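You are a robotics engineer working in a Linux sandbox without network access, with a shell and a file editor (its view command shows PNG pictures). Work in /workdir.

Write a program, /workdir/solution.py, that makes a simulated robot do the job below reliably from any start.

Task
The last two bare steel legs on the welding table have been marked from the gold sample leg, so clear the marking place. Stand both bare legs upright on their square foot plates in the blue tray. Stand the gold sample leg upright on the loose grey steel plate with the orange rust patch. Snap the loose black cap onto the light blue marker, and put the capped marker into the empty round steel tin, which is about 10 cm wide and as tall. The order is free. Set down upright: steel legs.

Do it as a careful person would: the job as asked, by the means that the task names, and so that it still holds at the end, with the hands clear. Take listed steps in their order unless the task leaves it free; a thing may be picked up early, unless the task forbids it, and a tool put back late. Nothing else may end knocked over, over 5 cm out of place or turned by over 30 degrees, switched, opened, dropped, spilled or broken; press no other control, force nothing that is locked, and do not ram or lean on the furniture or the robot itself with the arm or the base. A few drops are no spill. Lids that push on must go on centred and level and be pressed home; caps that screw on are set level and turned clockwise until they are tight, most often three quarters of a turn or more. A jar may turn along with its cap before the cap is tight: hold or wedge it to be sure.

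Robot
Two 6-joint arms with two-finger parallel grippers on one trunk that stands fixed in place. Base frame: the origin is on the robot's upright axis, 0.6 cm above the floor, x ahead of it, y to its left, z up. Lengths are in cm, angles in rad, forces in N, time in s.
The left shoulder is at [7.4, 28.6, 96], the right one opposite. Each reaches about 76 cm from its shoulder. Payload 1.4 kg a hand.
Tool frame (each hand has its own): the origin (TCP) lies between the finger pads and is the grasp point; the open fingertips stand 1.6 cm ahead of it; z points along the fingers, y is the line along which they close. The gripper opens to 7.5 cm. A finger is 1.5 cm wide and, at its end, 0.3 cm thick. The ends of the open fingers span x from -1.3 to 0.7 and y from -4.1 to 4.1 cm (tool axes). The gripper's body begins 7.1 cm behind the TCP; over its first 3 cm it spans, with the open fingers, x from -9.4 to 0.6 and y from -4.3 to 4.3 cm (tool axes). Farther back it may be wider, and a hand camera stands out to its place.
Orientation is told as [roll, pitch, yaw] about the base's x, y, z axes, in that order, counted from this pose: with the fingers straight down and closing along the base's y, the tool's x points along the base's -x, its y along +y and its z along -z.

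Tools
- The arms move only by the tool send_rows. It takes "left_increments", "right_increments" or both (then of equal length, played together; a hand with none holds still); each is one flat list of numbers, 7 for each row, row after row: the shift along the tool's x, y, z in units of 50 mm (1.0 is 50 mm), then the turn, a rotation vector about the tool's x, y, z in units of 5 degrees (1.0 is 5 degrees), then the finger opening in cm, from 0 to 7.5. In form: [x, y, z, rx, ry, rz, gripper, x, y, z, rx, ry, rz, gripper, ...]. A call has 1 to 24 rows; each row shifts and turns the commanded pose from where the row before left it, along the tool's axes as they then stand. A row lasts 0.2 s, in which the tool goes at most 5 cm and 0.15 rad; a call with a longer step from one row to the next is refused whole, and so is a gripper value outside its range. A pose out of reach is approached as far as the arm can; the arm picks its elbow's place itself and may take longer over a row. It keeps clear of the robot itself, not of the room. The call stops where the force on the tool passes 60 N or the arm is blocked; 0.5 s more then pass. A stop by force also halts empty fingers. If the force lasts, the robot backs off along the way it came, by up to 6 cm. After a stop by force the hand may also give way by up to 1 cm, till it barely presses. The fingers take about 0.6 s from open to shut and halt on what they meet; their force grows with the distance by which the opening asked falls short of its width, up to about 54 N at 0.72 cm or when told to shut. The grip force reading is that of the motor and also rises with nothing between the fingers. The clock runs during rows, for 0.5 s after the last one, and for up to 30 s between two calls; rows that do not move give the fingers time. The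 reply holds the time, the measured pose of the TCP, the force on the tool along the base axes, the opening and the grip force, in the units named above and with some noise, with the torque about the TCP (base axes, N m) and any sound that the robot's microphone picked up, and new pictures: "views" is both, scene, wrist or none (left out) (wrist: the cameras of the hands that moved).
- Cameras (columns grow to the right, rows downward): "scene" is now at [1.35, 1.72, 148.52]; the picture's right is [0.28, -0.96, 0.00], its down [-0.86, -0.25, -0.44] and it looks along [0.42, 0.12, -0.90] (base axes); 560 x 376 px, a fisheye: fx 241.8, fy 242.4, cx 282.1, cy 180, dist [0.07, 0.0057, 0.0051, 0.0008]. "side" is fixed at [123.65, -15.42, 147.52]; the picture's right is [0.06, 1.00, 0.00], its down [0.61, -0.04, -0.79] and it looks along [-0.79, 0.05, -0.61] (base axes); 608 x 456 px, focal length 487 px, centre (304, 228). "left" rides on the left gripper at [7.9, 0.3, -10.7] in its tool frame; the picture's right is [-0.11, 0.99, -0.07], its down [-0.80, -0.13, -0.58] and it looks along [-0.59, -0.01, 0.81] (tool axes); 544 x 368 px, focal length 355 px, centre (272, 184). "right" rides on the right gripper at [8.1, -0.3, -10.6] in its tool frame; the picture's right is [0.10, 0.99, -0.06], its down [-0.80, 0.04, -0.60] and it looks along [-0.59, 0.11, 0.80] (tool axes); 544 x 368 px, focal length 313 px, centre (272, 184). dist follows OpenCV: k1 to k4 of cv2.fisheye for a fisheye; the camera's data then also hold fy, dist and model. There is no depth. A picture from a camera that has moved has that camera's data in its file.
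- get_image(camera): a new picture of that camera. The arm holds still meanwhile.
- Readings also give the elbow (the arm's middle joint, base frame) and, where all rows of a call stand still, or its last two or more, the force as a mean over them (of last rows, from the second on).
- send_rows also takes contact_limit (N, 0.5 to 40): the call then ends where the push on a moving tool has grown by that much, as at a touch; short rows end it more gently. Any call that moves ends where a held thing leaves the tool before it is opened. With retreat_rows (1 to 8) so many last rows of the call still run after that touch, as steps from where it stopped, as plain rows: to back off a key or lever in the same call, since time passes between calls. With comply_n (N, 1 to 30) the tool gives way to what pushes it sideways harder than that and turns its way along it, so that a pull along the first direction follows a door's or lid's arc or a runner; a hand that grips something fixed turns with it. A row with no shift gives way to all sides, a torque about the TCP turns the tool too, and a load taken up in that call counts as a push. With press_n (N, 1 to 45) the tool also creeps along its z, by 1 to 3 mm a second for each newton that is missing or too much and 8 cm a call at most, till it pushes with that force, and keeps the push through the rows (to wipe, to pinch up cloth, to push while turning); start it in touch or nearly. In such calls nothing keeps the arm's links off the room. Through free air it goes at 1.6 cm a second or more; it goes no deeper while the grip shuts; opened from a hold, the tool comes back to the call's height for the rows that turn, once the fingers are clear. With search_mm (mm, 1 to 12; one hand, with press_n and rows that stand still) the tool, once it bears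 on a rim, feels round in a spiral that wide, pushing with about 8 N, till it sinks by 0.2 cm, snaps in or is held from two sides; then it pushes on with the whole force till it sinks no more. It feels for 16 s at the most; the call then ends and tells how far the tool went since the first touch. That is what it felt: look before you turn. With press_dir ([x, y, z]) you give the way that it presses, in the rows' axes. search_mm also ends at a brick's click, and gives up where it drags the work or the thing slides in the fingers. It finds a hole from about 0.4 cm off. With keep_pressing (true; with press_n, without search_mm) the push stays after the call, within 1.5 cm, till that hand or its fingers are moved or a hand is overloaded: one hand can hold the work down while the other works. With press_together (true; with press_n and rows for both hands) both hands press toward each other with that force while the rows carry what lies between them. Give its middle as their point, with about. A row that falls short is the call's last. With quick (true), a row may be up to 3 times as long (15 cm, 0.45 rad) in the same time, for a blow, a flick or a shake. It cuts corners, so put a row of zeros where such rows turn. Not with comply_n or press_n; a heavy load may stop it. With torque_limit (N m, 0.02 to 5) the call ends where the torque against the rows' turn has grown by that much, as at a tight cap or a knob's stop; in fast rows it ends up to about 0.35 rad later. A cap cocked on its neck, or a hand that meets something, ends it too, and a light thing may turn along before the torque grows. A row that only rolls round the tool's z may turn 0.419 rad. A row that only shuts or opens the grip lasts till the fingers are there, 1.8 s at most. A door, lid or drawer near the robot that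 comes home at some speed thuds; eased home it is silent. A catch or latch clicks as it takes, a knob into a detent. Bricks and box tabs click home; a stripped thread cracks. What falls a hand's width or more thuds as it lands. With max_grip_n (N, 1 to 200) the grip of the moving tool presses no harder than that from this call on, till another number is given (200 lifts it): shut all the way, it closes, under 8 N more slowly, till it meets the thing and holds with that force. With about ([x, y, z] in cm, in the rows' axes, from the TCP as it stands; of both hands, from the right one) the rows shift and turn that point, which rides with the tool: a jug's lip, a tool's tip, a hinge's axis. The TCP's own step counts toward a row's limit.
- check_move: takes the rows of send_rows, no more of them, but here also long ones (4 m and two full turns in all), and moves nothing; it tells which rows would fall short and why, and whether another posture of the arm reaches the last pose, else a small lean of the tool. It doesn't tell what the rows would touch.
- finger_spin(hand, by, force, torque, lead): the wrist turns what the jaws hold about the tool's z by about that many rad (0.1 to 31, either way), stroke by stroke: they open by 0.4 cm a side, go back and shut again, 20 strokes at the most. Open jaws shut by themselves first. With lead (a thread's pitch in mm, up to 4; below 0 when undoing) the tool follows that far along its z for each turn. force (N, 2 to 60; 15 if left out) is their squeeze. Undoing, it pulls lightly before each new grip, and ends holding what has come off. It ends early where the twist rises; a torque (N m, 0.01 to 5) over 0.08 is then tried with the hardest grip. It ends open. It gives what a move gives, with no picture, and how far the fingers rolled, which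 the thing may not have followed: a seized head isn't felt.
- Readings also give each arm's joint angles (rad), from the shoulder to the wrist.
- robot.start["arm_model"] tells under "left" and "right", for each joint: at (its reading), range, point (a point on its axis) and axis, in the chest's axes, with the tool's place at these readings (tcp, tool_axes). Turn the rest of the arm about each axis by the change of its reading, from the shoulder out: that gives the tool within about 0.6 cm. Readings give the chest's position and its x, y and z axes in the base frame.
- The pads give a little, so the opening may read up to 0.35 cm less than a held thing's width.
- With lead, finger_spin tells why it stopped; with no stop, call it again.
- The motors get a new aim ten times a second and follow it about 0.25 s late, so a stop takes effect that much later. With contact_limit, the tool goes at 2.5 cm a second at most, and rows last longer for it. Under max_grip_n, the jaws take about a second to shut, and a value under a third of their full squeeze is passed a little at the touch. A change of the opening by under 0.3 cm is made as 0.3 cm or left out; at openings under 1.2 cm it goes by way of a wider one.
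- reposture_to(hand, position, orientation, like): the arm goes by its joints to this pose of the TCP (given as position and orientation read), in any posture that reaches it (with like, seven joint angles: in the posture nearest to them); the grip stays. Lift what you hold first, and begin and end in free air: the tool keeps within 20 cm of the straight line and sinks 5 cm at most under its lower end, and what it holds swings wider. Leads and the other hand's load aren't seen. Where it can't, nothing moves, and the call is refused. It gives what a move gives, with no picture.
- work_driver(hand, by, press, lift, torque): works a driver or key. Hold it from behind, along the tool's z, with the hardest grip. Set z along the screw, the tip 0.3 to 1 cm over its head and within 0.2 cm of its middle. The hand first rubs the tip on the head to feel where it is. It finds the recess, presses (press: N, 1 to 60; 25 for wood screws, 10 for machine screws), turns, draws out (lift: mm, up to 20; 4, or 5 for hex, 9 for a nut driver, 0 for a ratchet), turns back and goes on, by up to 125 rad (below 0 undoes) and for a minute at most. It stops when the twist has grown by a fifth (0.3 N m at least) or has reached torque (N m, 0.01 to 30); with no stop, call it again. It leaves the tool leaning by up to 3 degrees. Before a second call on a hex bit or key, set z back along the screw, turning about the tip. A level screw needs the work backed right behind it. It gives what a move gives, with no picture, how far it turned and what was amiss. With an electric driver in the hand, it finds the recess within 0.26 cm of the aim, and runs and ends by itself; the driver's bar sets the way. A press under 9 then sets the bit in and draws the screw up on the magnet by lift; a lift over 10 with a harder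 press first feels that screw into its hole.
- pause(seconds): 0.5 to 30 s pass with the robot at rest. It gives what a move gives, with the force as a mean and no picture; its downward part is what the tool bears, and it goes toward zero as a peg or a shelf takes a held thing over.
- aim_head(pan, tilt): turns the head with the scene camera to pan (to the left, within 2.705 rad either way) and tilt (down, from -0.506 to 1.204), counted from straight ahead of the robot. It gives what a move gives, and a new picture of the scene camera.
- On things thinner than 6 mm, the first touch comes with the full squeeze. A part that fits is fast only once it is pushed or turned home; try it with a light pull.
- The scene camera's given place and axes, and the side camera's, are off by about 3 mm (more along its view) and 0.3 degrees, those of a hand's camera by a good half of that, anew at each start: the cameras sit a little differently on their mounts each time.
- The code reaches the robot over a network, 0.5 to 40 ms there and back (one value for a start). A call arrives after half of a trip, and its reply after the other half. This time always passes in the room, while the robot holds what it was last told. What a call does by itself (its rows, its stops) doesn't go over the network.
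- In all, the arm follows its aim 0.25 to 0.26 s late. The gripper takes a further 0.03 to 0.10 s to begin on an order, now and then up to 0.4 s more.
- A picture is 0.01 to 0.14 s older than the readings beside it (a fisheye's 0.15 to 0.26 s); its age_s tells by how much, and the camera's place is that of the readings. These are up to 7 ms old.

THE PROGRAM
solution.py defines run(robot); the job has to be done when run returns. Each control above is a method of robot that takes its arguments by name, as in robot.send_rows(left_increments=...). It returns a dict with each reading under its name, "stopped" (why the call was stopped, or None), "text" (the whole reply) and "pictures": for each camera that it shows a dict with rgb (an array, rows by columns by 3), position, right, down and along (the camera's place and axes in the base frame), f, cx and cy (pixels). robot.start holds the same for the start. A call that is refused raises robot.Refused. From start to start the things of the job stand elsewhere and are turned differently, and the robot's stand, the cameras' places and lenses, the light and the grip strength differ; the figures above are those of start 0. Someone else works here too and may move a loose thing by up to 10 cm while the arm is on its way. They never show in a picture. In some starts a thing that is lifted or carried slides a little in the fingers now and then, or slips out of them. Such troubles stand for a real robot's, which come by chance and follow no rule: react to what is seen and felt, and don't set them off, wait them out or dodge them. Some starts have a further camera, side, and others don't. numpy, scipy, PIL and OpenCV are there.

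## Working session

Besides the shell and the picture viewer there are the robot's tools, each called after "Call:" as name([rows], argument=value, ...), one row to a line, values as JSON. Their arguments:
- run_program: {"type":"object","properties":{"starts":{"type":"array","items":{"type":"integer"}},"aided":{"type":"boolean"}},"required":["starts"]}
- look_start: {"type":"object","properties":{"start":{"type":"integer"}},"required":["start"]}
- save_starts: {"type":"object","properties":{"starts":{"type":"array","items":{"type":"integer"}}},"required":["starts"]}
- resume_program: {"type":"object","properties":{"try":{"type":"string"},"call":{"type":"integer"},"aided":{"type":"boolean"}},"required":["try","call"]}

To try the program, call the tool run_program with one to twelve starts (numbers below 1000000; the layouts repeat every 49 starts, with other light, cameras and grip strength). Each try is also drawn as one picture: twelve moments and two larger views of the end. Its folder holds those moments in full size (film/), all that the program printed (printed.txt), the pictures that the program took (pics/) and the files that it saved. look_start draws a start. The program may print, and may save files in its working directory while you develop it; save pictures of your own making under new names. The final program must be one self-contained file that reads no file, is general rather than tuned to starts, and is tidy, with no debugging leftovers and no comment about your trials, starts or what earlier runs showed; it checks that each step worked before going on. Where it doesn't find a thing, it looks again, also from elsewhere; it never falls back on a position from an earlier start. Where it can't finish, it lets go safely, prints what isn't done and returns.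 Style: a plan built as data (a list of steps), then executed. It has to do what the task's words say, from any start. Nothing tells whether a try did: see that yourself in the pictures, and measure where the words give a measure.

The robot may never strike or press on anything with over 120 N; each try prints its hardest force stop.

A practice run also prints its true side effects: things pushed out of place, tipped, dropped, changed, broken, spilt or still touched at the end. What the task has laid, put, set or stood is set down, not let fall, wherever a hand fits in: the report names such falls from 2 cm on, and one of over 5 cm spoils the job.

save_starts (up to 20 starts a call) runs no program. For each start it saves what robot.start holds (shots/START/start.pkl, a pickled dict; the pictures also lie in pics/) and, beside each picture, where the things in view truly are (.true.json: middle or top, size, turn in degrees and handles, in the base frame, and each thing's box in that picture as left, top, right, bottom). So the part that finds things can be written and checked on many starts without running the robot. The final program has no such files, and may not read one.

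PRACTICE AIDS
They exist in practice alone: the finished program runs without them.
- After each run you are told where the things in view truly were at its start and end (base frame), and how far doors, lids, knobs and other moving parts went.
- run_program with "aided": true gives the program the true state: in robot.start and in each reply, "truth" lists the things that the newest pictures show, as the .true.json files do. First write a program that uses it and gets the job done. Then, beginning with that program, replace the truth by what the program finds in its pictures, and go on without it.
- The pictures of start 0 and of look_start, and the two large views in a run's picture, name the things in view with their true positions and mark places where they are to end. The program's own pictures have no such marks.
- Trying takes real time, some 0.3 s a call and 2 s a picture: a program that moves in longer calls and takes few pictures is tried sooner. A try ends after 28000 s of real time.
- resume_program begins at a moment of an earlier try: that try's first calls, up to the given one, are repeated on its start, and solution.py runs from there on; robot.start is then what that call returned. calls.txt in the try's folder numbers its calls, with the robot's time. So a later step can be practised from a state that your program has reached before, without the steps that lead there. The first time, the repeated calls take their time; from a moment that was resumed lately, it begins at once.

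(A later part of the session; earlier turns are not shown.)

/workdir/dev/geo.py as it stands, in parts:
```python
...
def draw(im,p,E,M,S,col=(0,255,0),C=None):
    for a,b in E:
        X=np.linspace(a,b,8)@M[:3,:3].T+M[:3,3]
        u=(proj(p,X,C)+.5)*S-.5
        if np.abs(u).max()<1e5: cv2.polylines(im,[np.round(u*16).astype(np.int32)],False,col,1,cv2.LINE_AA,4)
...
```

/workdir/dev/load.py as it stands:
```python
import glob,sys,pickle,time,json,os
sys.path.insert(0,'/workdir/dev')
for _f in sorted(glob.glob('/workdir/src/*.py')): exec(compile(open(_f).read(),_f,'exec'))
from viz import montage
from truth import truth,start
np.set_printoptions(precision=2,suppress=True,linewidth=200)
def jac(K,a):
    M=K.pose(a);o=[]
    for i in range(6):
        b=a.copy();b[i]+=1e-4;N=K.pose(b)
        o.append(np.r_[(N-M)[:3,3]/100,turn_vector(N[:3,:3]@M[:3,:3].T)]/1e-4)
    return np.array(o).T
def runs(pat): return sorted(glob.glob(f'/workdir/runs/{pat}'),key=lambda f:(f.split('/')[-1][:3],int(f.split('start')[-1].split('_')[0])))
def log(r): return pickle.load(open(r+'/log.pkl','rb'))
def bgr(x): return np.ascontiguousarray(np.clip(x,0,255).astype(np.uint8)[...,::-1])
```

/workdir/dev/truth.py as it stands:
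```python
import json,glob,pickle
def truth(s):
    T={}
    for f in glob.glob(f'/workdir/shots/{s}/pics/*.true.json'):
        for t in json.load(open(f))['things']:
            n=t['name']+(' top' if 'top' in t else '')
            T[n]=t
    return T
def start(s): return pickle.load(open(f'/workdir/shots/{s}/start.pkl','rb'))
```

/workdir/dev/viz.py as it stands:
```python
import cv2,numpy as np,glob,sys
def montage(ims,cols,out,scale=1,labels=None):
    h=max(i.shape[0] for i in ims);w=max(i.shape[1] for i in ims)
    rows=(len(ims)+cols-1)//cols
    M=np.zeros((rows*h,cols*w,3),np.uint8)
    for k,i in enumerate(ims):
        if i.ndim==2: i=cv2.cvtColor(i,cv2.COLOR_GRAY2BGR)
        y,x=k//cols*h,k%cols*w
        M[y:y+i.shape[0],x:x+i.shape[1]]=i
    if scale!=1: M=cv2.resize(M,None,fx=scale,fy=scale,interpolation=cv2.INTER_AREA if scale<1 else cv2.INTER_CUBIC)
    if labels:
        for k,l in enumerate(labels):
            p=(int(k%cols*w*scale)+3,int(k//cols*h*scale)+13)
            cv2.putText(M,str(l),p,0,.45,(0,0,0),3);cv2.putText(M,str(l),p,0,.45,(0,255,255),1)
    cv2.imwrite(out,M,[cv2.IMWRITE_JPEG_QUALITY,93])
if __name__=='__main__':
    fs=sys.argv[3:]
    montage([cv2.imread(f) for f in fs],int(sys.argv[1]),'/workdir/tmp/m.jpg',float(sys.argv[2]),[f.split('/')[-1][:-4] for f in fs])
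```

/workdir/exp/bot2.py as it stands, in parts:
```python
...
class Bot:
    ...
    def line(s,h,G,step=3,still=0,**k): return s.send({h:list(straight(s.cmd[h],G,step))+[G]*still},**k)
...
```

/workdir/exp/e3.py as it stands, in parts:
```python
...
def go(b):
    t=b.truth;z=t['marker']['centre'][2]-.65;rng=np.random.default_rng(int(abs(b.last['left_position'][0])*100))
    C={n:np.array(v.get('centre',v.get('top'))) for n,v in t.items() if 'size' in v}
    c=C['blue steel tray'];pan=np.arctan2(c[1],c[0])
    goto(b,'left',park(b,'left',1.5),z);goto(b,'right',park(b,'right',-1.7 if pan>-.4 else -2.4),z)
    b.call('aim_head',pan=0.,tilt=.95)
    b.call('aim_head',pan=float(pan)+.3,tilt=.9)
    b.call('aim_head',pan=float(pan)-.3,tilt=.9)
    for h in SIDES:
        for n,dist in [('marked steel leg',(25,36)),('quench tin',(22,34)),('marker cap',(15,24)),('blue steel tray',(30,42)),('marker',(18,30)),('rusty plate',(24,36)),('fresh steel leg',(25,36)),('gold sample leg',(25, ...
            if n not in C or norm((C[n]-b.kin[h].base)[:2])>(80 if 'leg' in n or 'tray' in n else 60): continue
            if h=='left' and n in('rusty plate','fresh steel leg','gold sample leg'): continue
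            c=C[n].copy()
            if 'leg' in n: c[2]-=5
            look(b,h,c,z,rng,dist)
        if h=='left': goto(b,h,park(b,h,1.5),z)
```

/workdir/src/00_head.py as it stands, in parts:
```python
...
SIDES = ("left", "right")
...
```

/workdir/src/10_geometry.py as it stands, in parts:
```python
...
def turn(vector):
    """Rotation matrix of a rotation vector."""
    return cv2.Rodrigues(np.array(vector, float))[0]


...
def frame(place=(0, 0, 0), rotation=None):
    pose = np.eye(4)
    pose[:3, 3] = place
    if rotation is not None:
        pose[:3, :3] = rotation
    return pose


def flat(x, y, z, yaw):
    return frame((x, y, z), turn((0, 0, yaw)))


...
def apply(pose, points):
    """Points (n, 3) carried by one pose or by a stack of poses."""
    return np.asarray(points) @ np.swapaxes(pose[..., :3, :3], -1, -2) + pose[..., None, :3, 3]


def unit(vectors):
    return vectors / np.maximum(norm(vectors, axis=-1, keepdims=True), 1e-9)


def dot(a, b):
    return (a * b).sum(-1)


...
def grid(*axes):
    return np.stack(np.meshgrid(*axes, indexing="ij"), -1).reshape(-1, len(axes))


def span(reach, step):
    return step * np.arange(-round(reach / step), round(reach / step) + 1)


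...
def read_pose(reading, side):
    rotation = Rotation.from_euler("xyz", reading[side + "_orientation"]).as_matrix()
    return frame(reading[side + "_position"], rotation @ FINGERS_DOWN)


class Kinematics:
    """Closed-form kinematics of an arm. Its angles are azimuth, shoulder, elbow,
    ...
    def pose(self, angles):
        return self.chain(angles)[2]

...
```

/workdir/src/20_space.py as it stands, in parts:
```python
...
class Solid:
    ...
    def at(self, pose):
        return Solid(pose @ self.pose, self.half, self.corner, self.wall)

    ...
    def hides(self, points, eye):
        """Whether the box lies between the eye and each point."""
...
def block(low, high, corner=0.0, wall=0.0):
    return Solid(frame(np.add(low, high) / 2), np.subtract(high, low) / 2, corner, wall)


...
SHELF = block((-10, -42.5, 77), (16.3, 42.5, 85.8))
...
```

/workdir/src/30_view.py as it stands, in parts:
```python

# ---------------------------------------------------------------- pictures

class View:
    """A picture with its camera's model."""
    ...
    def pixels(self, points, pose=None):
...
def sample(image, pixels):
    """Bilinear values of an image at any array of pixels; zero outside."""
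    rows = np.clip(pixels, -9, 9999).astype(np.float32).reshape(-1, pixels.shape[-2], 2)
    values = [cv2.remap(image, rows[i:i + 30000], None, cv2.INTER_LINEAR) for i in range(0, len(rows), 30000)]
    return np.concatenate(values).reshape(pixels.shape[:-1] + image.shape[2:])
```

View /workdir/tmp/m.jpg

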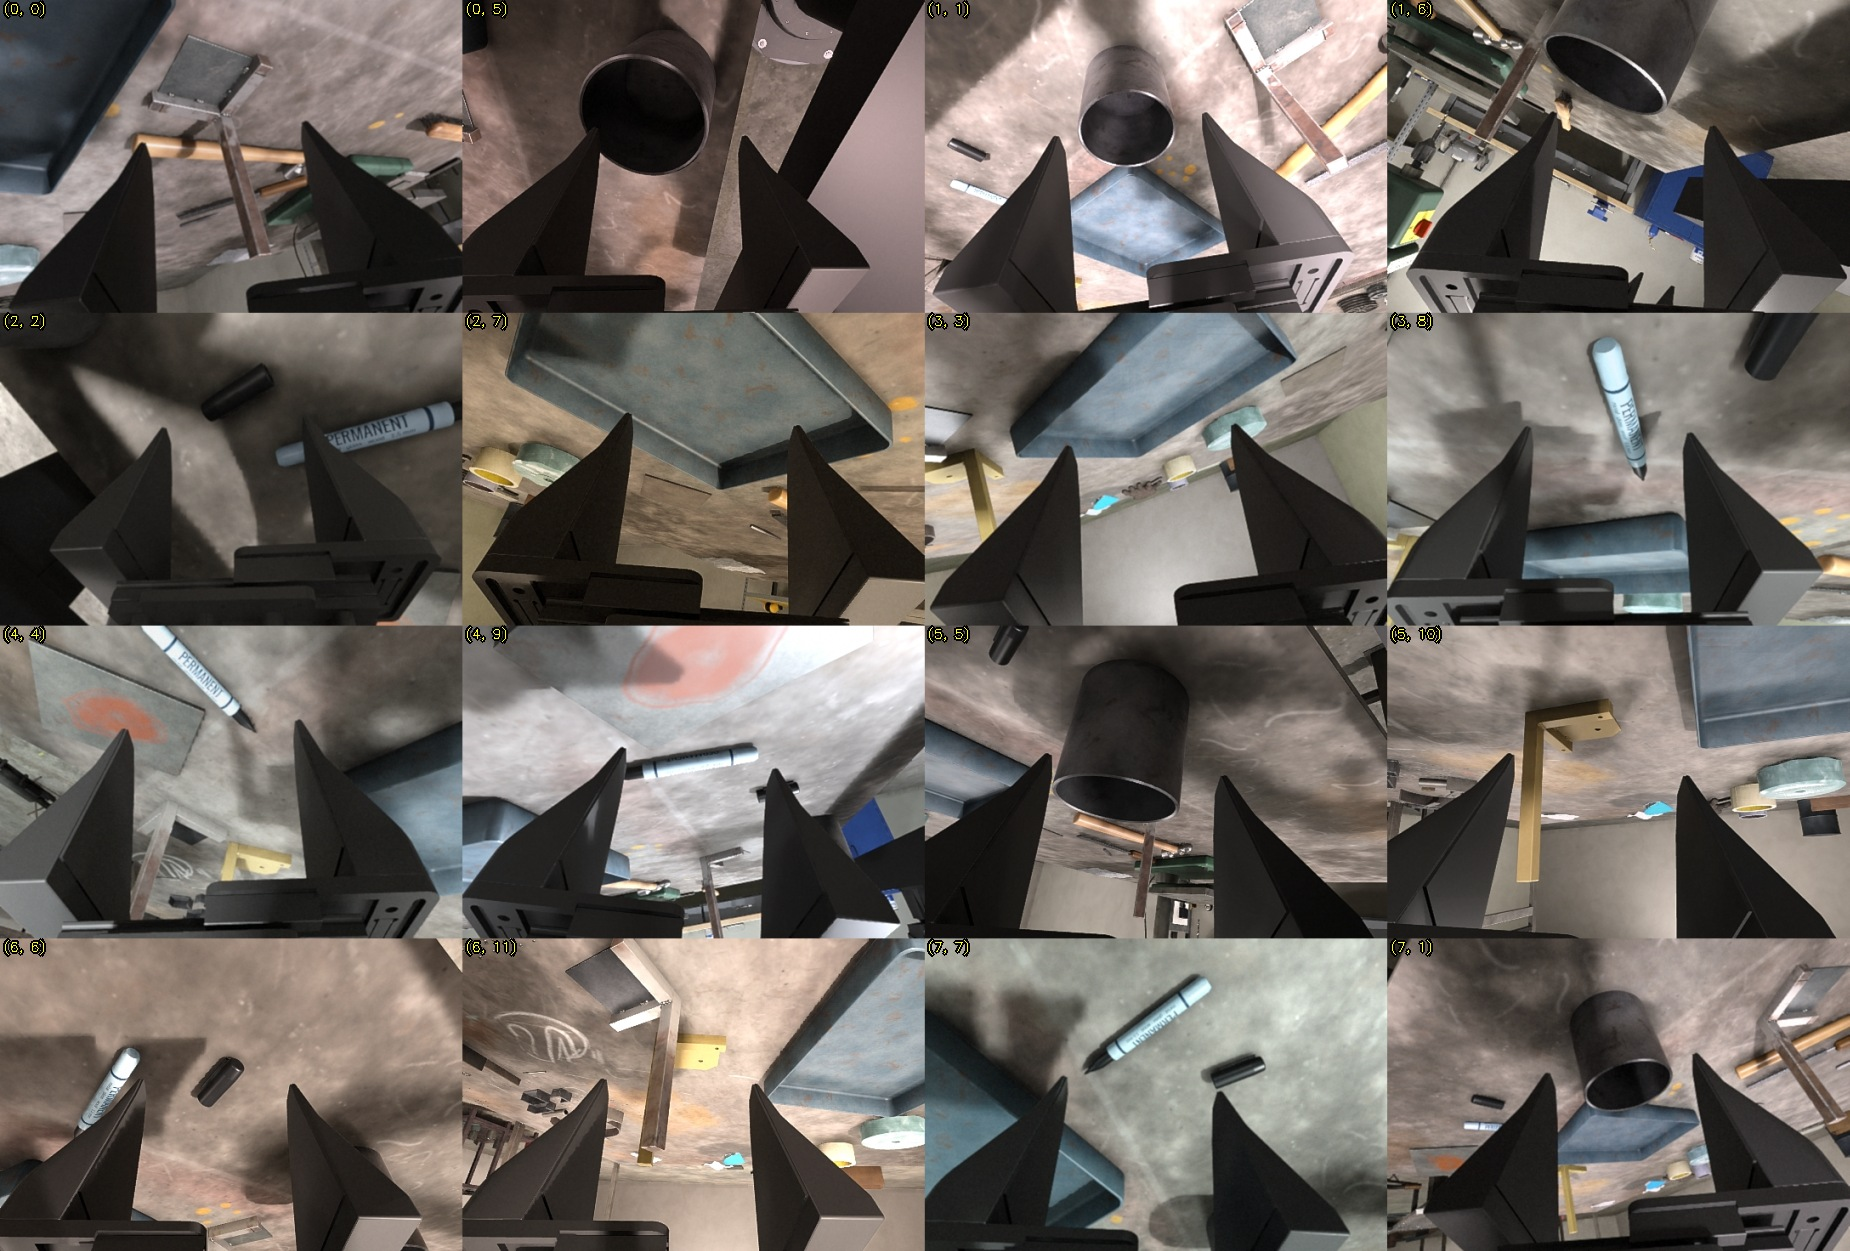

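```bash
cd /workdir; cat > src/25_things.py <<'E'


# ---------------------------------------------------------------- the things of the job
# An upright thing's origin is the middle of its underside. A leg's post stands on its
# (-x, -y) corner. Marker and cap have theirs mid-axis, with x toward the tip or the mouth.

def pieces(*chains, length=1.6):
    """The polylines cut into pieces (n, 2, 3) of about this length."""
    found = []
    for chain in chains:
        for a, b in zip(chain, chain[1:]):
            points = np.linspace(a, b, max(1, round(norm(np.subtract(b, a)) / length)) + 1)
            found += zip(points, points[1:])
    return np.array(found)


def rectangle(x, y, z, corner):
    return [[(sign * x, corner - y, z), (sign * x, y - corner, z)] for sign in (-1, 1)] + \
           [[(corner - x, sign * y, z), (x - corner, sign * y, z)] for sign in (-1, 1)]


def unhidden(edges, solids, eye):
    middles = edges.mean(1)
    return edges[~np.any([solid.hides(middles, eye) for solid in solids], 0)]


POST = np.array([-4.0, -4.0, 0.0])
LEG_HEIGHT = 17.8
LEG_SOLIDS = [block((-4.8, -4.8, 0), (-3.2, -3.2, LEG_HEIGHT)), block((-4.8, -4.8, 0), (4.8, -3.2, 1.8)),
              block((-4.8, -4.8, 0), (-3.2, 4.8, 1.8)), block((-4.8, -4.8, 0), (4.2, 4.2, 0.2))]
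LEG_HALF_EDGES = pieces(
    [(-3.2, -4.8, 17.8), (-3.2, -4.8, 1.8), (4.8, -4.8, 1.8), (4.8, -3.2, 1.8), (-3.2, -3.2, 1.8)],
    [(-4.8, -4.8, 17.8), (-3.2, -4.8, 17.8), (-3.2, -3.2, 17.8)],
    [(-4.8, -4.8, 0.1), (4.8, -4.8, 0.1), (4.8, -4.8, 1.8)],
    [(-3.2, -3.2, 0.2), (4.8, -3.2, 0.2), (4.8, -3.2, 1.8)], [(4.2, -3.2, 0.1), (4.2, 4.2, 0.1)])
LEG_EDGES = np.vstack([LEG_HALF_EDGES, LEG_HALF_EDGES[..., [1, 0, 2]], pieces(
    [(-4.8, -4.8, 0), (-4.8, -4.8, 17.8)], [(-3.2, -3.2, 1.8), (-3.2, -3.2, 17.8)])])
TRAY_FLOOR = 0.3
TRAY_SOLIDS = [block((-15, -12, 0), (15, -11.7, 4)), block((-15, 11.7, 0), (15, 12, 4)),
               block((-15, -12, 0), (-14.7, 12, 4)), block((14.7, -12, 0), (15, 12, 4))]
TRAY_EDGES = pieces(*rectangle(14.95, 11.95, 4, 1.5), *rectangle(15, 12, 0, 1.5), length=3)
PLATE_TOP = 0.5
PLATE_SOLIDS = [block((-7.5, -5.5, 0), (7.5, 5.5, PLATE_TOP))]
PLATE_EDGES = pieces(*rectangle(7.5, 5.5, PLATE_TOP, 0.2), length=2)
TIN_RADIUS, TIN_HEIGHT, TIN_FLOOR = 5.0, 10.0, 0.7
TIN_SOLIDS = [block((-5, -5, 0), (5, 5, TIN_HEIGHT), TIN_RADIUS, 0.4)]
MARKER_HALF, MARKER_RADIUS, SHOULDER = 6.3, 0.65, 3.9
CAP_HALF, CAP_RADIUS = 2.3, 0.75


def tin_outline(eye):
    facing = np.arctan2(eye[1], eye[0])
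    limb = np.arccos(min(1, TIN_RADIUS / max(norm(eye[:2]), 0.1)))

    def arc(half_angle, count, z):
        angles = facing + np.linspace(-half_angle, half_angle, count + 1)
        return np.c_[TIN_RADIUS * np.cos(angles), TIN_RADIUS * np.sin(angles), 0 * angles + z]

    chains = [arc(np.pi, 22, TIN_HEIGHT)]
    if limb > 0.5:
        chains += [arc(limb, 9, 0), *zip(arc(limb, 1, 0), arc(limb, 1, TIN_HEIGHT))]
    return pieces(*chains)


def turned_outline(profile, eye, ends):
    """Silhouette of a profile of (x, radius) round the x axis, run so that its inside
    lies on one hand throughout; ends tells which of the two ends to draw."""
    toward = unit(eye * (0, 1, 1))
    beside = np.cross(toward, (1, 0, 0))
    chains = [[(x, 0, 0) + radius * beside for x, radius in profile],
              [(x, 0, 0) - radius * beside for x, radius in profile[::-1]]]
    for sign in ends:
        x, radius = profile[0 if sign < 0 else -1]
        bulge = -toward if sign * (eye[0] - x) > 0 else toward
        chains.append([(x, 0, 0) + radius * (np.cos(a) * sign * beside + np.sin(a) * bulge)
                       for a in np.linspace(0.5, np.pi - 0.5, 4)])
    return pieces(*chains, length=0.8)


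def marker_outline(eye):
    barrel = turned_outline([(-MARKER_HALF, 0.55), (-6.0, MARKER_RADIUS), (SHOULDER, MARKER_RADIUS)], eye, (-1, 1))
    nose = turned_outline([(SHOULDER + 0.2, 0.5), (5.0, 0.48), (6.1, 0.14)], eye, ())
    return np.vstack([barrel, nose])


def cap_outline(eye):
    return turned_outline([(-CAP_HALF, 0.55), (-1.0, CAP_RADIUS), (CAP_HALF, CAP_RADIUS)], eye, (-1, 1))


OUTLINES = {"leg": lambda eye: unhidden(LEG_EDGES, LEG_SOLIDS[:3], eye),
            "tray": lambda eye: unhidden(TRAY_EDGES, TRAY_SOLIDS, eye),
            "plate": lambda eye: PLATE_EDGES, "tin": tin_outline, "marker": marker_outline, "cap": cap_outline}
E
cat > dev/cal.py <<'E'
exec(open('/workdir/dev/load.py').read())
KIND={'fresh steel leg':'leg','marked steel leg':'leg','gold sample leg':'leg','blue steel tray':'tray','rusty plate':'plate','quench tin':'tin','marker':'marker','marker cap':'cap'}
def tpose(t):
    n=t['name'];y=np.radians(t['yaw'])
    if 'top' in t: return flat(*np.subtract(t['top'],[0,0,.27]),y)
    if 'marker' in n: return flat(*t['centre'],y+np.pi/2)
    return flat(*np.subtract(t['centre'],[0,0,t['size'][2]/2]),y)
def white(rgb):
    l=np.log(rgb+12);return np.dstack([l.mean(-1),2.5*(l[...,0]-l[...,1]),1.5*(l[...,2]-l[...,:2].mean(-1))])
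def mask(v,tool,gap):
    m=np.full(v.rgb.shape[:2],255,np.uint8)
    g=gap/2
    F=np.array([(.7,0,1.7),(-.8,0,1.7),(.7,.4,1.7),(1,1.1,-2),(1.3,3.2,-4.5),(1.3,3.2,-6.6),(1.3,0,-6.6),(-9.4,0,-5.3),(-9.4,3,-5.3),(-9.4,0,-6.6)])+(0,g,0)
    for P in [F,F*(1,-1,1),grid((-9.4,.6),(-4.4,4.4),(-6.6,-9))]:
        cv2.fillConvexPoly(m,cv2.convexHull(v.pixels(apply(tool,P)).astype(np.int32)),0)
    m[:1]=m[-1:]=0;m[:,:1]=m[:,-1:]=0
    return cv2.erode(m,np.ones((9,9))).astype(np.float32)/255
def outl(TH,eye):
    o=[]
    for n,M in TH.items():
        e=OUTLINES[KIND[n]](apply(inv(M),[eye])[0]);e=apply(M,e)
        S=[s.at(N) for m,N in TH.items() if m!=n for s in {'leg':LEG_SOLIDS[:3],'tray':TRAY_SOLIDS,'tin':TIN_SOLIDS}.get(KIND[m],[])]+[SHELF]
        o.append(unhidden(e,S,eye))
    return np.vstack(o)
def resp(W,m,N=16,L=15):
    G=cv2.GaussianBlur(W,(0,0),1.2);gx=cv2.Sobel(G,-1,1,0)/8;gy=cv2.Sobel(G,-1,0,1)/8;o=[]
    for a in np.arange(N)*np.pi/N:
        c,s=np.cos(a),np.sin(a);y,x=np.mgrid[-L//2+1:L//2+1,-L//2+1:L//2+1]
        k=np.exp(-.5*((x*c+y*s)/(L/3.5))**2-.5*((y*c-x*s)/.6)**2);k/=k.sum()
        o.append(norm(cv2.filter2D((gy*c-gx*s).astype(np.float32),-1,k.astype(np.float32)),axis=-1))
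    o=np.array(o);o=o**2/(o**2+.025**2)*m
    return np.array([cv2.GaussianBlur(cv2.dilate(x,np.ones((3,3))),(0,0),1.5)-cv2.GaussianBlur(x,(0,0),9) for x in o])*m
def look(R,v,C,E):
    u=v.pixels(E,C);d=u[:,1]-u[:,0];c=np.round(u.mean(1)).astype(int)
    b=np.round(np.arctan2(d[:,1],d[:,0])/np.pi*len(R)).astype(int)%len(R)
    return R[b,np.clip(c[:,1],0,R.shape[1]-1),np.clip(c[:,0],0,R.shape[2]-1)]
def measure(v,W,m,C,E,R):
    u=v.pixels(E,C);d=u[:,1]-u[:,0];n=unit(d)@[[0,1],[-1,0]]
    off=span(R+1,.5);pts=u[:,None,0]+np.linspace(.1,.9,7)[:,None]*d[:,None]
    ok=(sample(m,pts).min(1)>.9)&(norm(d,axis=1)>3)
    pr=sample(W,pts[:,:,None]+off[:,None]*n[:,None,None]).mean(1)
    g=norm(ndimage.gaussian_filter1d(pr,1.4,1,order=1),axis=-1)*2
    pk=(g[:,1:-1]>=g[:,2:])&(g[:,1:-1]>g[:,:-2]);st=g[:,1:-1]/(g[:,1:-1]+.04)
    i=np.argmax(pk*st*np.exp(-.5*(off[1:-1]/(R*.7))**2),1);r=np.arange(len(i))
    a,b,c=g[r,i],g[r,i+1],g[r,i+2]
    sh=off[i+1]+.25*np.clip((a-c)/np.minimum(a-2*b+c,-1e-9),-1,1)
    P=E.mean(1);J=np.stack([dot(v.pixels(P+e*.01,C)-v.pixels(P,C),n)/.01 for e in np.eye(3)],1)
    return P,J,sh,ok*pk[r,i]*b**2/(b**2+.02**2),u,n
def fitcam(v,tool,TH):
    W=white(v.rgb);m=mask(v,tool,7.5) if tool is not None else np.ones(W.shape[:2],np.float32)
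    o=tool[:3,3] if tool is not None else v.pose[:3,3]
    def cam(x): return frame(o+x[:3],turn(x[3:]))@frame(-o)@v.pose
    x=np.zeros(6)
    if tool is not None:
        R=resp(W,m);E=outl(TH,v.pose[:3,3]);u=v.pixels(E.mean(1));E=E[(abs(u-v.centre)<v.centre+50).all(1)]
        if len(E)<20: return None
        G=np.radians(grid(span(7,1),span(7,1),span(6,1.5)))@tool[:3,:3].T
        x[3:]=G[np.argmax([look(R,v,cam(np.r_[0,0,0,g]),E).sum() for g in G])]
    pr=np.diag(1/np.r_[[.5]*3,[.08]*3]**2)
    for R in ([10,10,7,7,5,5,3,3,2,2] if tool is not None else [3,3,2,2,1.5,1.5]):
        C=cam(x);P,J,sh,w,u,n=measure(v,W,m,C,outl(TH,C[:3,3]),R)
        A=-np.c_[J,np.cross(P-o-x[:3],J)];d=np.zeros(6)
        for it in range(4):
            ww=w/(1+((sh-A@d)/(R*.35))**2)**(1 if it<2 else 2)
            H=A.T@(A*ww[:,None])/(R/2)**2+pr;d=np.linalg.solve(H,A.T@(ww*sh)/(R/2)**2-pr@x)
        x=x+d
    im=bgr(v.rgb);im[m<.5]//=2
    for uu,a in zip(u,ww): 
        if abs(uu).max()<2000: cv2.line(im,*[tuple(q) for q in np.round(uu*16).astype(int)],(0,255,0) if a>.3 else (0,0,255),1,cv2.LINE_AA,4)
    return x,H,ww.sum(),(w>0).sum(),im,cam(x)
if __name__=='__main__':
    D=[];o=[]
    for r in runs(sys.argv[1]):
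        L=log(r);s=int(r.split('start')[-1]);TH={t['name']:tpose(t) for t in truth(s%49).values() if t['name'] in KIND}
        for i,(n,k,x) in enumerate(L):
            for t in x.get('truth') or []:
                if t['name'] in KIND: TH[t['name']]=tpose(t)
            for c,p in x.get('pictures',{}).items():
                if c not in SIDES: continue
                tool=read_pose(x,c);f=fitcam(View(p),tool,TH)
                if f is None: continue
                D.append(dict(run=r,s=s,i=i,side=c,tool=tool,x=f[0],H=f[1],good=f[2],n=f[3],C=f[5],TH=dict(TH)));o.append(f[4])
    pickle.dump(D,open('tmp/cal.pkl','wb'));montage(o[2::11][:12],4,'tmp/m.jpg',.85)
E
time python3 dev/cal.py '006*'; python3 - <<'E'
exec(open('/workdir/dev/load.py').read())
D=pickle.load(open('tmp/cal.pkl','rb'))
for d in sorted(D,key=lambda d:(d['s'],d['side'])):
    if d['s']>3:break
    K=Kinematics(start(d['s']),d['side']);R=d['tool'][:3,:3];sd=np.sqrt(np.diag(inv(d['H'])))
    print(d['s'],d['side'][0],K.angles(d['tool']).round(1),d['x'][:3].round(1),np.degrees(d['x'][3:]@R).round(1),int(d['good']),d['n'],sd[:3].max().round(2))
E
```

```text
0 l [-0.8  0.4  1.1  1.7  0.  -0.8] [-0.4 -0.   0.2] [ 0.5 -0.3  1.1] 51 88 0.11
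0 l [-0.4  0.7  1.   1.3  0.5 -1. ] [-0.5  0.   0.2] [0.4 0.6 0.5] 37 90 0.17
0 l [ 0.   0.1  1.9  1.3 -0.5  2. ] [ 0.6 -0.1 -0.2] [-1.4 -1.1  2. ] 41 99 0.07
0 l [-0.9  0.6  1.5  0.7 -0.   0.3] [ 0.1  0.6 -0.1] [ 0.3 -0.6  1.6] 47 89 0.11
0 l [-0.5  0.7  1.   1.  -0.  -0.3] [-0.5  0.3  0. ] [ 0.8 -0.6  1.7] 53 116 0.09
0 r [-0.7  0.1  1.4  1.6 -0.  -0.7] [-0.1  0.   0.2] [ 2.3 -5.1  1.7] 45 75 0.37
0 r [ 0.8  0.7  1.   0.7  0.1 -0. ] [-0.5  0.3  0.5] [-1.  -3.5  1.1] 41 89 0.21
0 r [ 1.2  1.   0.5  1.6 -0.2 -0.5] [-0.5  0.2 -0.5] [ 0.6 -5.2 -2.2] 22 40 0.21
0 r [0.6 0.5 1.7 0.8 0.1 0.4] [0.1 0.4 0.3] [-1.7 -1.7  2. ] 25 46 0.11
0 r [ 0.5  0.9  0.5  1.6  0.1 -0. ] [0.1 0.  0.4] [-3.4 -2.8  1.7] 29 60 0.23
0 r [ 0.6  0.2  2.   0.6 -0.3  0.7] [-0.1  0.3  0.3] [-3.  -2.1  2.9] 66 124 0.06
0 r [ 0.  -0.1  2.   1.2  0.1  0.2] [0.3 0.3 0.3] [-1.4 -3.6  1.9] 108 196 0.09
0 r [-0.1  0.4  1.6  0.8  0.3 -0.3] [0.3 0.2 0.4] [ 0.3 -4.7  2. ] 70 144 0.08
0 r [-0.2  0.6  1.2  0.8  0.2 -0.5] [-0.  -0.5  0.4] [ 0.3 -4.6  1.5] 59 135 0.08
1 l [-0.8  0.3  1.2  1.7  0.  -0.8] [-0.1 -0.3 -0.2] [-1.3 -2.2  1.2] 87 203 0.07
1 l [ 0.   0.1  1.6  1.3  0.1 -1. ] [-0.1  0.1  0.3] [ 0.6 -0.9  0.2] 36 79 0.12
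1 l [-0.3  0.   1.7  1.3 -0.   0.2] [-0.   0.   0.1] [-1.9 -1.   1.1] 81 155 0.05
1 l [-1.1  1.1  0.7  1.5  0.2  0.4] [ 0.4 -0.  -0.7] [-3.  -0.   1.1] 29 52 0.07
1 l [-0.8  0.7  1.4  0.7  0.5 -0.2] [-0.3  0.2  0.1] [-1.4 -1.5  1.2] 23 31 0.09
1 l [-0.8  0.8  1.4  0.4 -0.3  0.6] [ 0.1  0.2 -0.2] [-1.9  0.7  2.1] 50 104 0.06
1 r [-0.7  0.1  1.4  1.7 -0.  -0.7] [0.2 0.2 0.3] [-5.  -7.6 -5. ] 32 154 0.27
1 r [ 0.9  1.   0.6  1.1  0.3 -0.4] [ 0.  -0.1  0.1] [ 2.1 -7.9 -3.2] 26 59 0.14
1 r [ 0.9  0.5  1.6  0.4  0.4 -0.9] [ 0.1 -0.3  0.2] [ 3.8 -7.5 -5.5] 25 54 0.13
1 r [ 0.8  0.7  1.5  1.  -0.1  0.2] [ 0.   0.1 -0.1] [-4.6 -6.4 -6.2] 10 53 0.12
1 r [0.4 0.4 1.9 0.2 0.1 0.1] [ 0.  -0.2 -0.1] [-4.  -1.1 -1.4] 12 37 0.15
1 r [ 0.7  0.6  1.7  0.8 -0.3 -1.3] [-0.1  0.3 -0. ] [ 3.9 -2.2  0.3] 19 42 0.19
1 r [-0.3  0.1  2.1  1.  -0.   0.1] [-0.1 -0.   0. ] [-3.7 -6.1 -2.1] 13 35 0.23
1 r [ 0.1  0.6  1.1  1.5 -0.2  0.6] [0.1 0.3 0.3] [-4.  -5.5  0.5] 60 129 0.08
1 r [ 0.2  0.5  1.2  1.  -0.3  0.6] [-0.2  0.4  0.3] [-4.2 -6.3  1.1] 31 82 0.16
2 l [-0.8  0.3  1.1  1.7  0.  -0.8] [-0.3  0.5  0. ] [-0.4  1.4  2.3] 69 126 0.1
2 l [-0.1  0.1  2.   0.5  0.3 -0. ] [-0.2  0.1 -0.2] [0.9 1.6 1.6] 34 82 0.13
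2 l [-0.7 -0.2  2.   1.2 -0.   0.3] [ 0.   0.5 -0.3] [0.6 0.6 2.2] 60 94 0.09
2 l [-1.1  1.1  0.9  1.4  0.2  1. ] [ 0.4  0.4 -0.2] [-3.1  3.8 -1.3] 16 44 0.07
2 l [-0.8  1.1  0.3  1.3  0.4 -1.2] [-0.4  0.3 -0.3] [-2.1  1.4  2.1] 38 102 0.13
2 l [-0.7  0.8  1.1  1.1 -0.3  0.1] [-0.1  0.6 -0.3] [-0.6  0.5  2.2] 43 87 0.12
2 r [-0.7  0.1  1.4  1.7 -0.  -0.7] [-0.  0. -0.] [-7.2 -6.6 -2.3] 18 76 0.33
2 r [ 1.   0.5  1.3  1.1  0.3 -0.9] [ 0.1 -0.5  0.1] [0.3 0.3 1.1] 40 62 0.07
2 r [ 0.8  0.4  1.9  0.5  0.3 -0.6] [-0.  -0.4  0.1] [ 0.2 -0.1  1.2] 39 55 0.09
2 r [ 0.5  0.9  0.8  1.  -0.1 -0.2] [-0.6 -0.5  0.2] [-0.6 -0.1  0.5] 14 21 0.24
2 r [ 0.5  0.1  2.2  0.4  0.2 -0.2] [ 0.   0.6 -0.1] [ 0.1 -0.1  0.5] 35 75 0.1
2 r [0.3 0.2 1.5 1.7 0.  0.4] [-0.1  0.2  0.4] [-0.4 -0.5  1.2] 52 87 0.15
2 r [-0.3  0.4  1.4  1.2  0.3 -0.6] [-0.3 -0.4  0.8] [-0.3 -0.2  0.7] 69 158 0.15
2 r [ 0.3  0.9  0.4  1.6 -0.3  0.5] [-0.4 -0.   0.1] [-0.4  0.   0.9] 39 71 0.18
3 l [-0.5  0.2  1.2  1.7 -0.  -0.5] [ 0.2 -0.1 -0.1] [-2.  -3.8  2.8] 55 96 0.09
3 l [ 0.2  0.5  1.   1.5 -0.   0.8] [ 0.1 -0.1  0.4] [-3.5  0.9  2.4] 41 86 0.1
3 l [-1.  -0.3  2.   1.4  0.2 -0.7] [ 0.1 -0.3  0.1] [-1.5 -4.2  3.3] 52 115 0.1
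3 l [-0.7  0.7  1.3  1.2  0.   0.1] [ 0.3 -0.4  0.1] [-4.1 -2.4  2.2] 31 54 0.2
3 l [-0.7  0.8  0.9  0.9  0.5 -0.4] [-0.3  0.   0.5] [-2.  -3.5  2.4] 39 78 0.15
3 l [-0.8  1.   0.7  1.4  0.2  0.4] [ 0.2 -0.1  0.1] [-3.1 -4.6  1.4] 29 68 0.11
3 r [-0.6  0.1  1.3  1.7 -0.  -0.6] [0.1 0.2 0. ] [-0.3 -6.2 -6.2] 21 107 0.42
3 r [ 1.1  0.4  1.3  1.1  0.1 -0.6] [ 0.5 -0.7 -0.5] [-0.   2.2 -0.1] 32 56 0.08
3 r [ 0.7  0.6  1.6  0.5  0.5 -1. ] [ 0.2 -0.2  0.2] [0.  4.3 0. ] 23 48 0.1
3 r [ 0.5  0.9  0.7  1.1 -0.1 -0. ] [-0.3 -0.2 -0. ] [0.4 1.5 0.2] 14 30 0.33
3 r [ 0.8  0.8  1.3  0.8 -0.3  0.8] [ 0.1 -0.5  0.1] [ 3.8 -6.6 -2.1] 21 65 0.07
3 r [ 0.  -0.1  2.7 -0.1  0.4 -1. ] [ 0.2 -0.1 -0.1] [-1.   1.   0.7] 49 116 0.15
3 r [ 0.1  0.7  0.8  1.4 -0.   0.4] [-0.1  0.   0. ] [0.8 0.8 0.4] 59 143 0.08
3 r [-0.2  0.7  0.7  1.3  0.1 -0.6] [ 0.   0.  -0.2] [-0.9  0.8  0.3] 72 153 0.13
real	1m41.067s
user	1m39.256s
sys	0m2.235s
```

View /workdir/tmp/m.jpg

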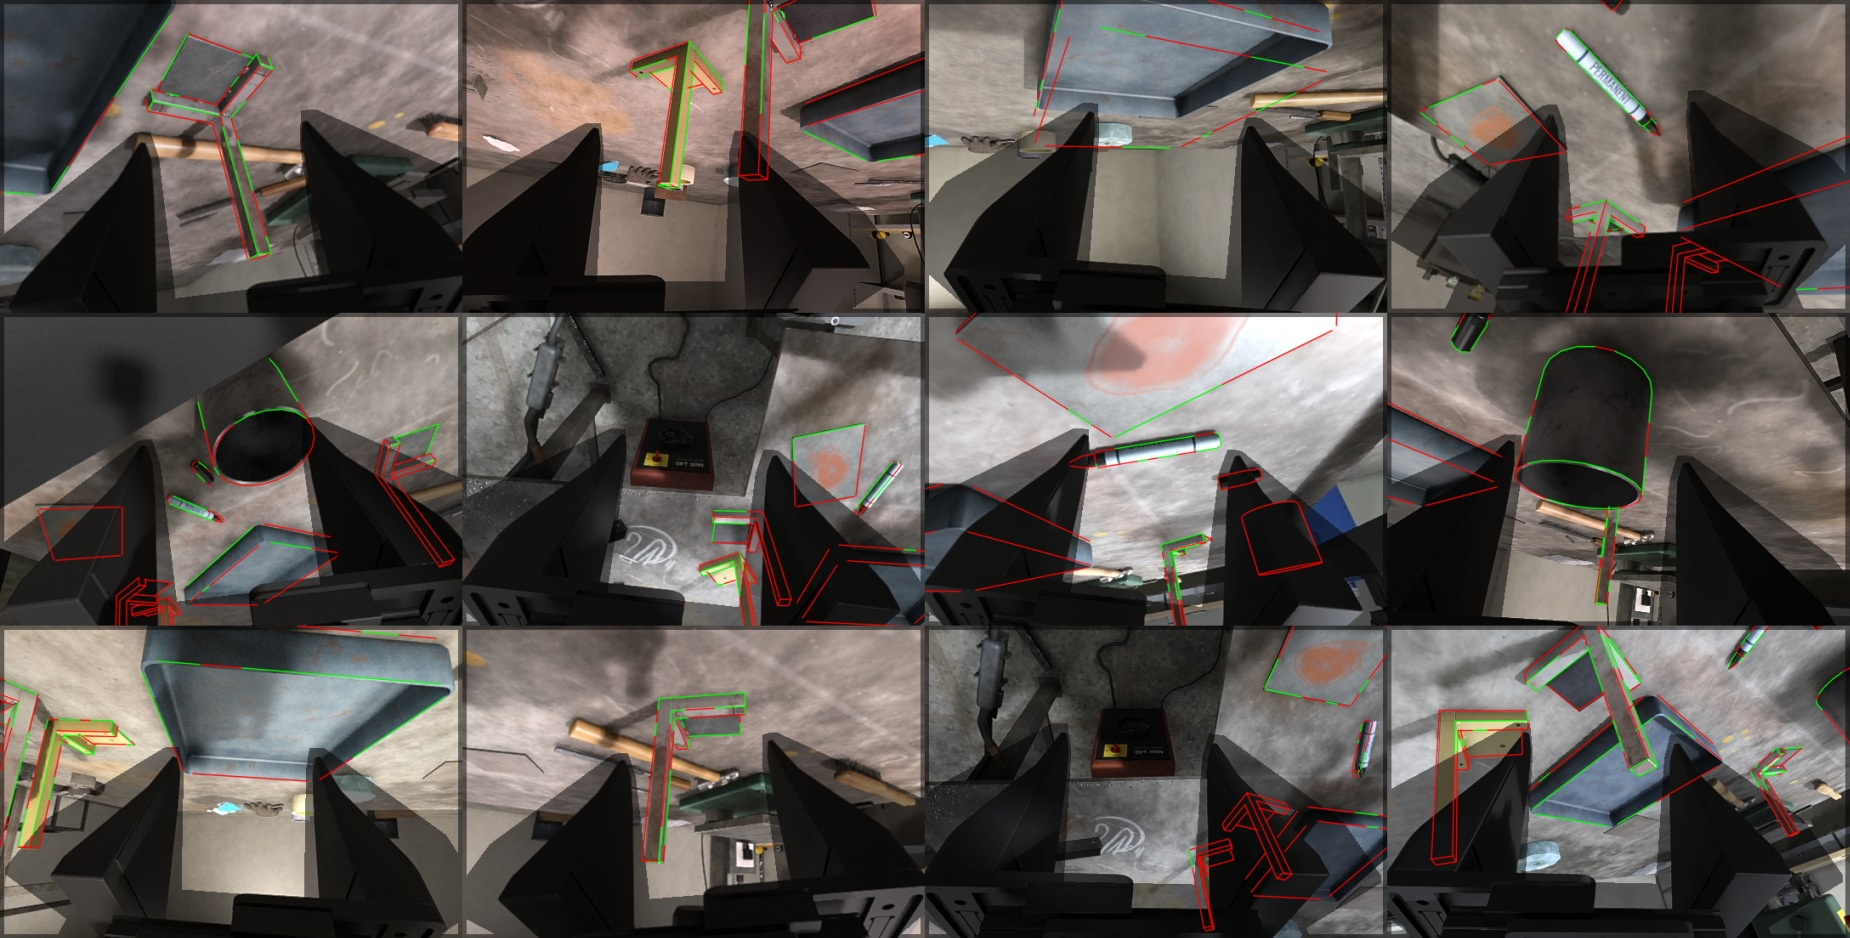

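```bash
cd /workdir; cat > dev/cal2.py <<'E'
exec(open('/workdir/dev/load.py').read())
D=pickle.load(open('tmp/cal.pkl','rb'))
def skew(v): return np.cross(np.eye(3),v)
def basis(K,tool,kind):
    a=K.angles(tool);J=jac(K,a);J[:3]*=100;R=tool[:3,:3];Z=np.zeros((3,3))
    mount=np.block([[R,Z],[Z,R]]);B=[mount];S=[[.15]*3+[.004]*3]
    if 'joint' in kind: B+=[J];S+=[[.03,.04,.05,.06,.05,.05]]
    if 'tool' in kind: B+=[mount];S+=[[.4]*3+[.05]*3]
    if 'tshift' in kind: B+=[mount[:,:3]];S+=[[1.]*3]
    if 'base' in kind: B+=[np.eye(6)];S+=[[.4]*3+[.05]*3]
    if 'bshift' in kind: B+=[np.eye(6)[:,:3]];S+=[[1.]*3]
    if 'rotj' in kind: B+=[J*np.r_[0,0,0,1,1,1][:,None]];S+=[[.03,.04,.05,.06,.05,.05]];B+=[J];S+=[[.007]*6]
    if 'grav' in kind:
        p=K.chain(a)[0];c=apply(tool,[(-4,0,-12)])[0];out=np.r_[np.cos(a[0]),np.sin(a[0]),0]
        t=[((c-p[0])+.8*(p[2]-p[0])+1.5*(p[1]-p[0]))@out/100,((c-p[1])+.8*(p[2]-p[1]))@out/60,(c-p[2])@out/15]
        B+=[J[:,1:4]*t];S+=[[.02]*3]
    return np.hstack(B),np.concatenate(S)
for kind in ['tool','base','joint','joint grav','joint tshift','joint bshift','rotj','rotj grav']:
    E=[];C=[]
    for key in sorted({(d['s'],d['side']) for d in D}):
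        G=[d for d in D if (d['s'],d['side'])==key and d['good']>.42*d['n'] and d['good']>25]
        if len(G)<4: continue
        K=Kinematics(start(key[0]),key[1]);Bs=[basis(K,d['tool'],kind) for d in G]
        W=[inv(inv(d['H'])+np.diag(np.r_[[.1]*3,[.003]*3]**2)) for d in G]
        def solve(I):
            w=np.ones(len(G))
            for it in range(4):
                H=np.diag(1/Bs[0][1]**2)+sum(w[i]*Bs[i][0].T@W[i]@Bs[i][0] for i in I)
                p=np.linalg.solve(H,sum(w[i]*Bs[i][0].T@W[i]@G[i]['x'] for i in I))
                r=[d['x']-b[0]@p for d,b in zip(G,Bs)];w=[1/(1+e@m@e/20) for e,m in zip(r,W)]
            return p,r
        if kind=='joint': print(key,np.degrees(solve(range(len(G)))[0][6:]).round(1))
        for i in range(len(G)):
            r=solve([j for j in range(len(G)) if j!=i])[1][i];E.append(r);C.append(r@W[i]@r)
    E=np.array(E);print(kind,'LOO med',np.median(abs(E[:,:3]),0),np.degrees(np.median(abs(E[:,3:]),0)),np.percentile(C,[50,80]))
E
python3 dev/cal2.py
```

```text
tool LOO med [0.16 0.2  0.17] [0.89 0.95 0.32] [ 54.38 172.5 ]
base LOO med [0.16 0.18 0.16] [0.78 0.63 0.4 ] [ 73.3  205.57]
(0, 'right') [-0.3 -1.5  1.9 -3.5  1.5  1.8]
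(1, 'left') [-0.4  0.1  0.2 -1.1  1.6  0.9]
(2, 'right') [-0.4  0.2 -0.8  0.6  0.1  0.7]
(3, 'left') [-1.2 -0.6  0.5 -1.5  3.3  1.5]
(4, 'left') [-0.   0.3 -0.5 -0.1  1.1 -1.3]
(4, 'right') [-0.2  3.6 -5.3  6.  -0.2 -2.2]
(5, 'left') [ 0.2  0.4 -0.4  0.4  0.7  0.5]
(5, 'right') [ 0.7 -0.   0.5 -1.5 -1.3 -0.2]
(6, 'left') [ 0.5 -0.7  1.5 -2.3 -2.4  5.7]
(7, 'left') [-0.   1.  -0.9  1.8  1.2  0.5]
(7, 'right') [ 1.3 -0.3  0.2  0.7 -3.3 -3.3]
(8, 'left') [-0.5 -2.1  2.7 -4.1  0.1 -2. ]
(8, 'right') [-0.2  1.2 -2.   3.2  0.1  2.3]
(9, 'left') [-1.3  0.8 -0.9  1.1  3.9 -1.7]
(9, 'right') [ 0.   0.1 -0.5  0.3 -0.8  0.9]
(11, 'right') [-1.2  0.2 -0.7  1.3  2.7  4.7]
(27, 'right') [ 0.3 -1.   1.2 -2.4 -1.8 -1.1]
joint LOO med [0.21 0.23 0.2 ] [0.42 0.47 0.29] [28.54 58.65]
joint grav LOO med [0.21 0.23 0.21] [0.42 0.4  0.27] [29.52 54.1 ]
joint tshift LOO med [0.27 0.25 0.18] [0.42 0.43 0.26] [33.79 67.53]
joint bshift LOO med [0.18 0.21 0.16] [0.4  0.46 0.33] [25.97 54.78]
rotj LOO med [0.19 0.18 0.16] [0.46 0.41 0.26] [29.79 58.58]
rotj grav LOO med [0.21 0.17 0.17] [0.43 0.4  0.26] [32.24 57.58]
```

```bash
cd /workdir; cat > dev/zoom.py <<'E'
import sys; sys.path.insert(0,'/workdir/dev')
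from cal import *
D=pickle.load(open('tmp/cal.pkl','rb'))
o=[]
for name,cnt in [('fresh steel leg',2),('marked steel leg',2),('gold sample leg',2),('blue steel tray',2),('quench tin',1),('marker',1),('marker cap',2)]:
    c=[]
    for d in D:
        if d['good']<.45*d['n']: continue
        p=log(d['run'])[d['i']][2]['pictures'][d['side']];v=View(p);M=d['TH'][name]
        u=v.pixels(outl({name:M},d['C'][:3,3]).reshape(-1,3),d['C'])
        if len(u)<10 or sample(mask(v,d['tool'],7.5),u).mean()<(.6 if 'tray' in name else .9): continue
        c.append((cv2.contourArea(cv2.convexHull(u.astype(np.float32))),d,p,u))
    for _,d,p,u in sorted(c,key=lambda x:-x[0])[:cnt]:
        v=View(p);W=white(v.rgb);m=mask(v,d['tool'],7.5);C=d['C'];TH={name:d['TH'][name]};oo=TH[name][:3,3]
        for R in [5,4,3,3,2,2]:
            P,J,sh,w,u,n=measure(v,W,m,C,outl(TH,C[:3,3]),R);A=-np.c_[J,np.cross(P-oo,J)];x=np.zeros(6)
            for it in range(3):
                ww=w/(1+((sh-A@x)/(R*.4))**2);x=np.linalg.solve(A.T@(A*ww[:,None])+np.diag([10]*3+[1e4]*3),A.T@(ww*sh))
            C=frame(oo+x[:3],turn(x[3:]))@frame(-oo)@C
        uu=np.clip(u.reshape(-1,2),0,(543,367))
        if 'leg' in name: uu=u[P[:,2]<oo[2]+3].reshape(-1,2)
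        lo,hi=uu.min(0),uu.max(0);S=460/((hi-lo).max()+16);A=np.array([[S,0,0],[0,S,0.]]);A[:,2]=230-S*(lo+hi)/2
        im=cv2.warpAffine(bgr(v.rgb),A,(460,460),flags=cv2.INTER_CUBIC)
        for q in np.vstack([u.reshape(-1,2),u.mean(1)]): cv2.circle(im,tuple(np.round(q*S+A[:,2]).astype(int)),1,(0,255,0),-1)
        o.append(im)
montage(o,4,'tmp/m.jpg')
E
python3 dev/zoom.py
```

```text
(no output)
```

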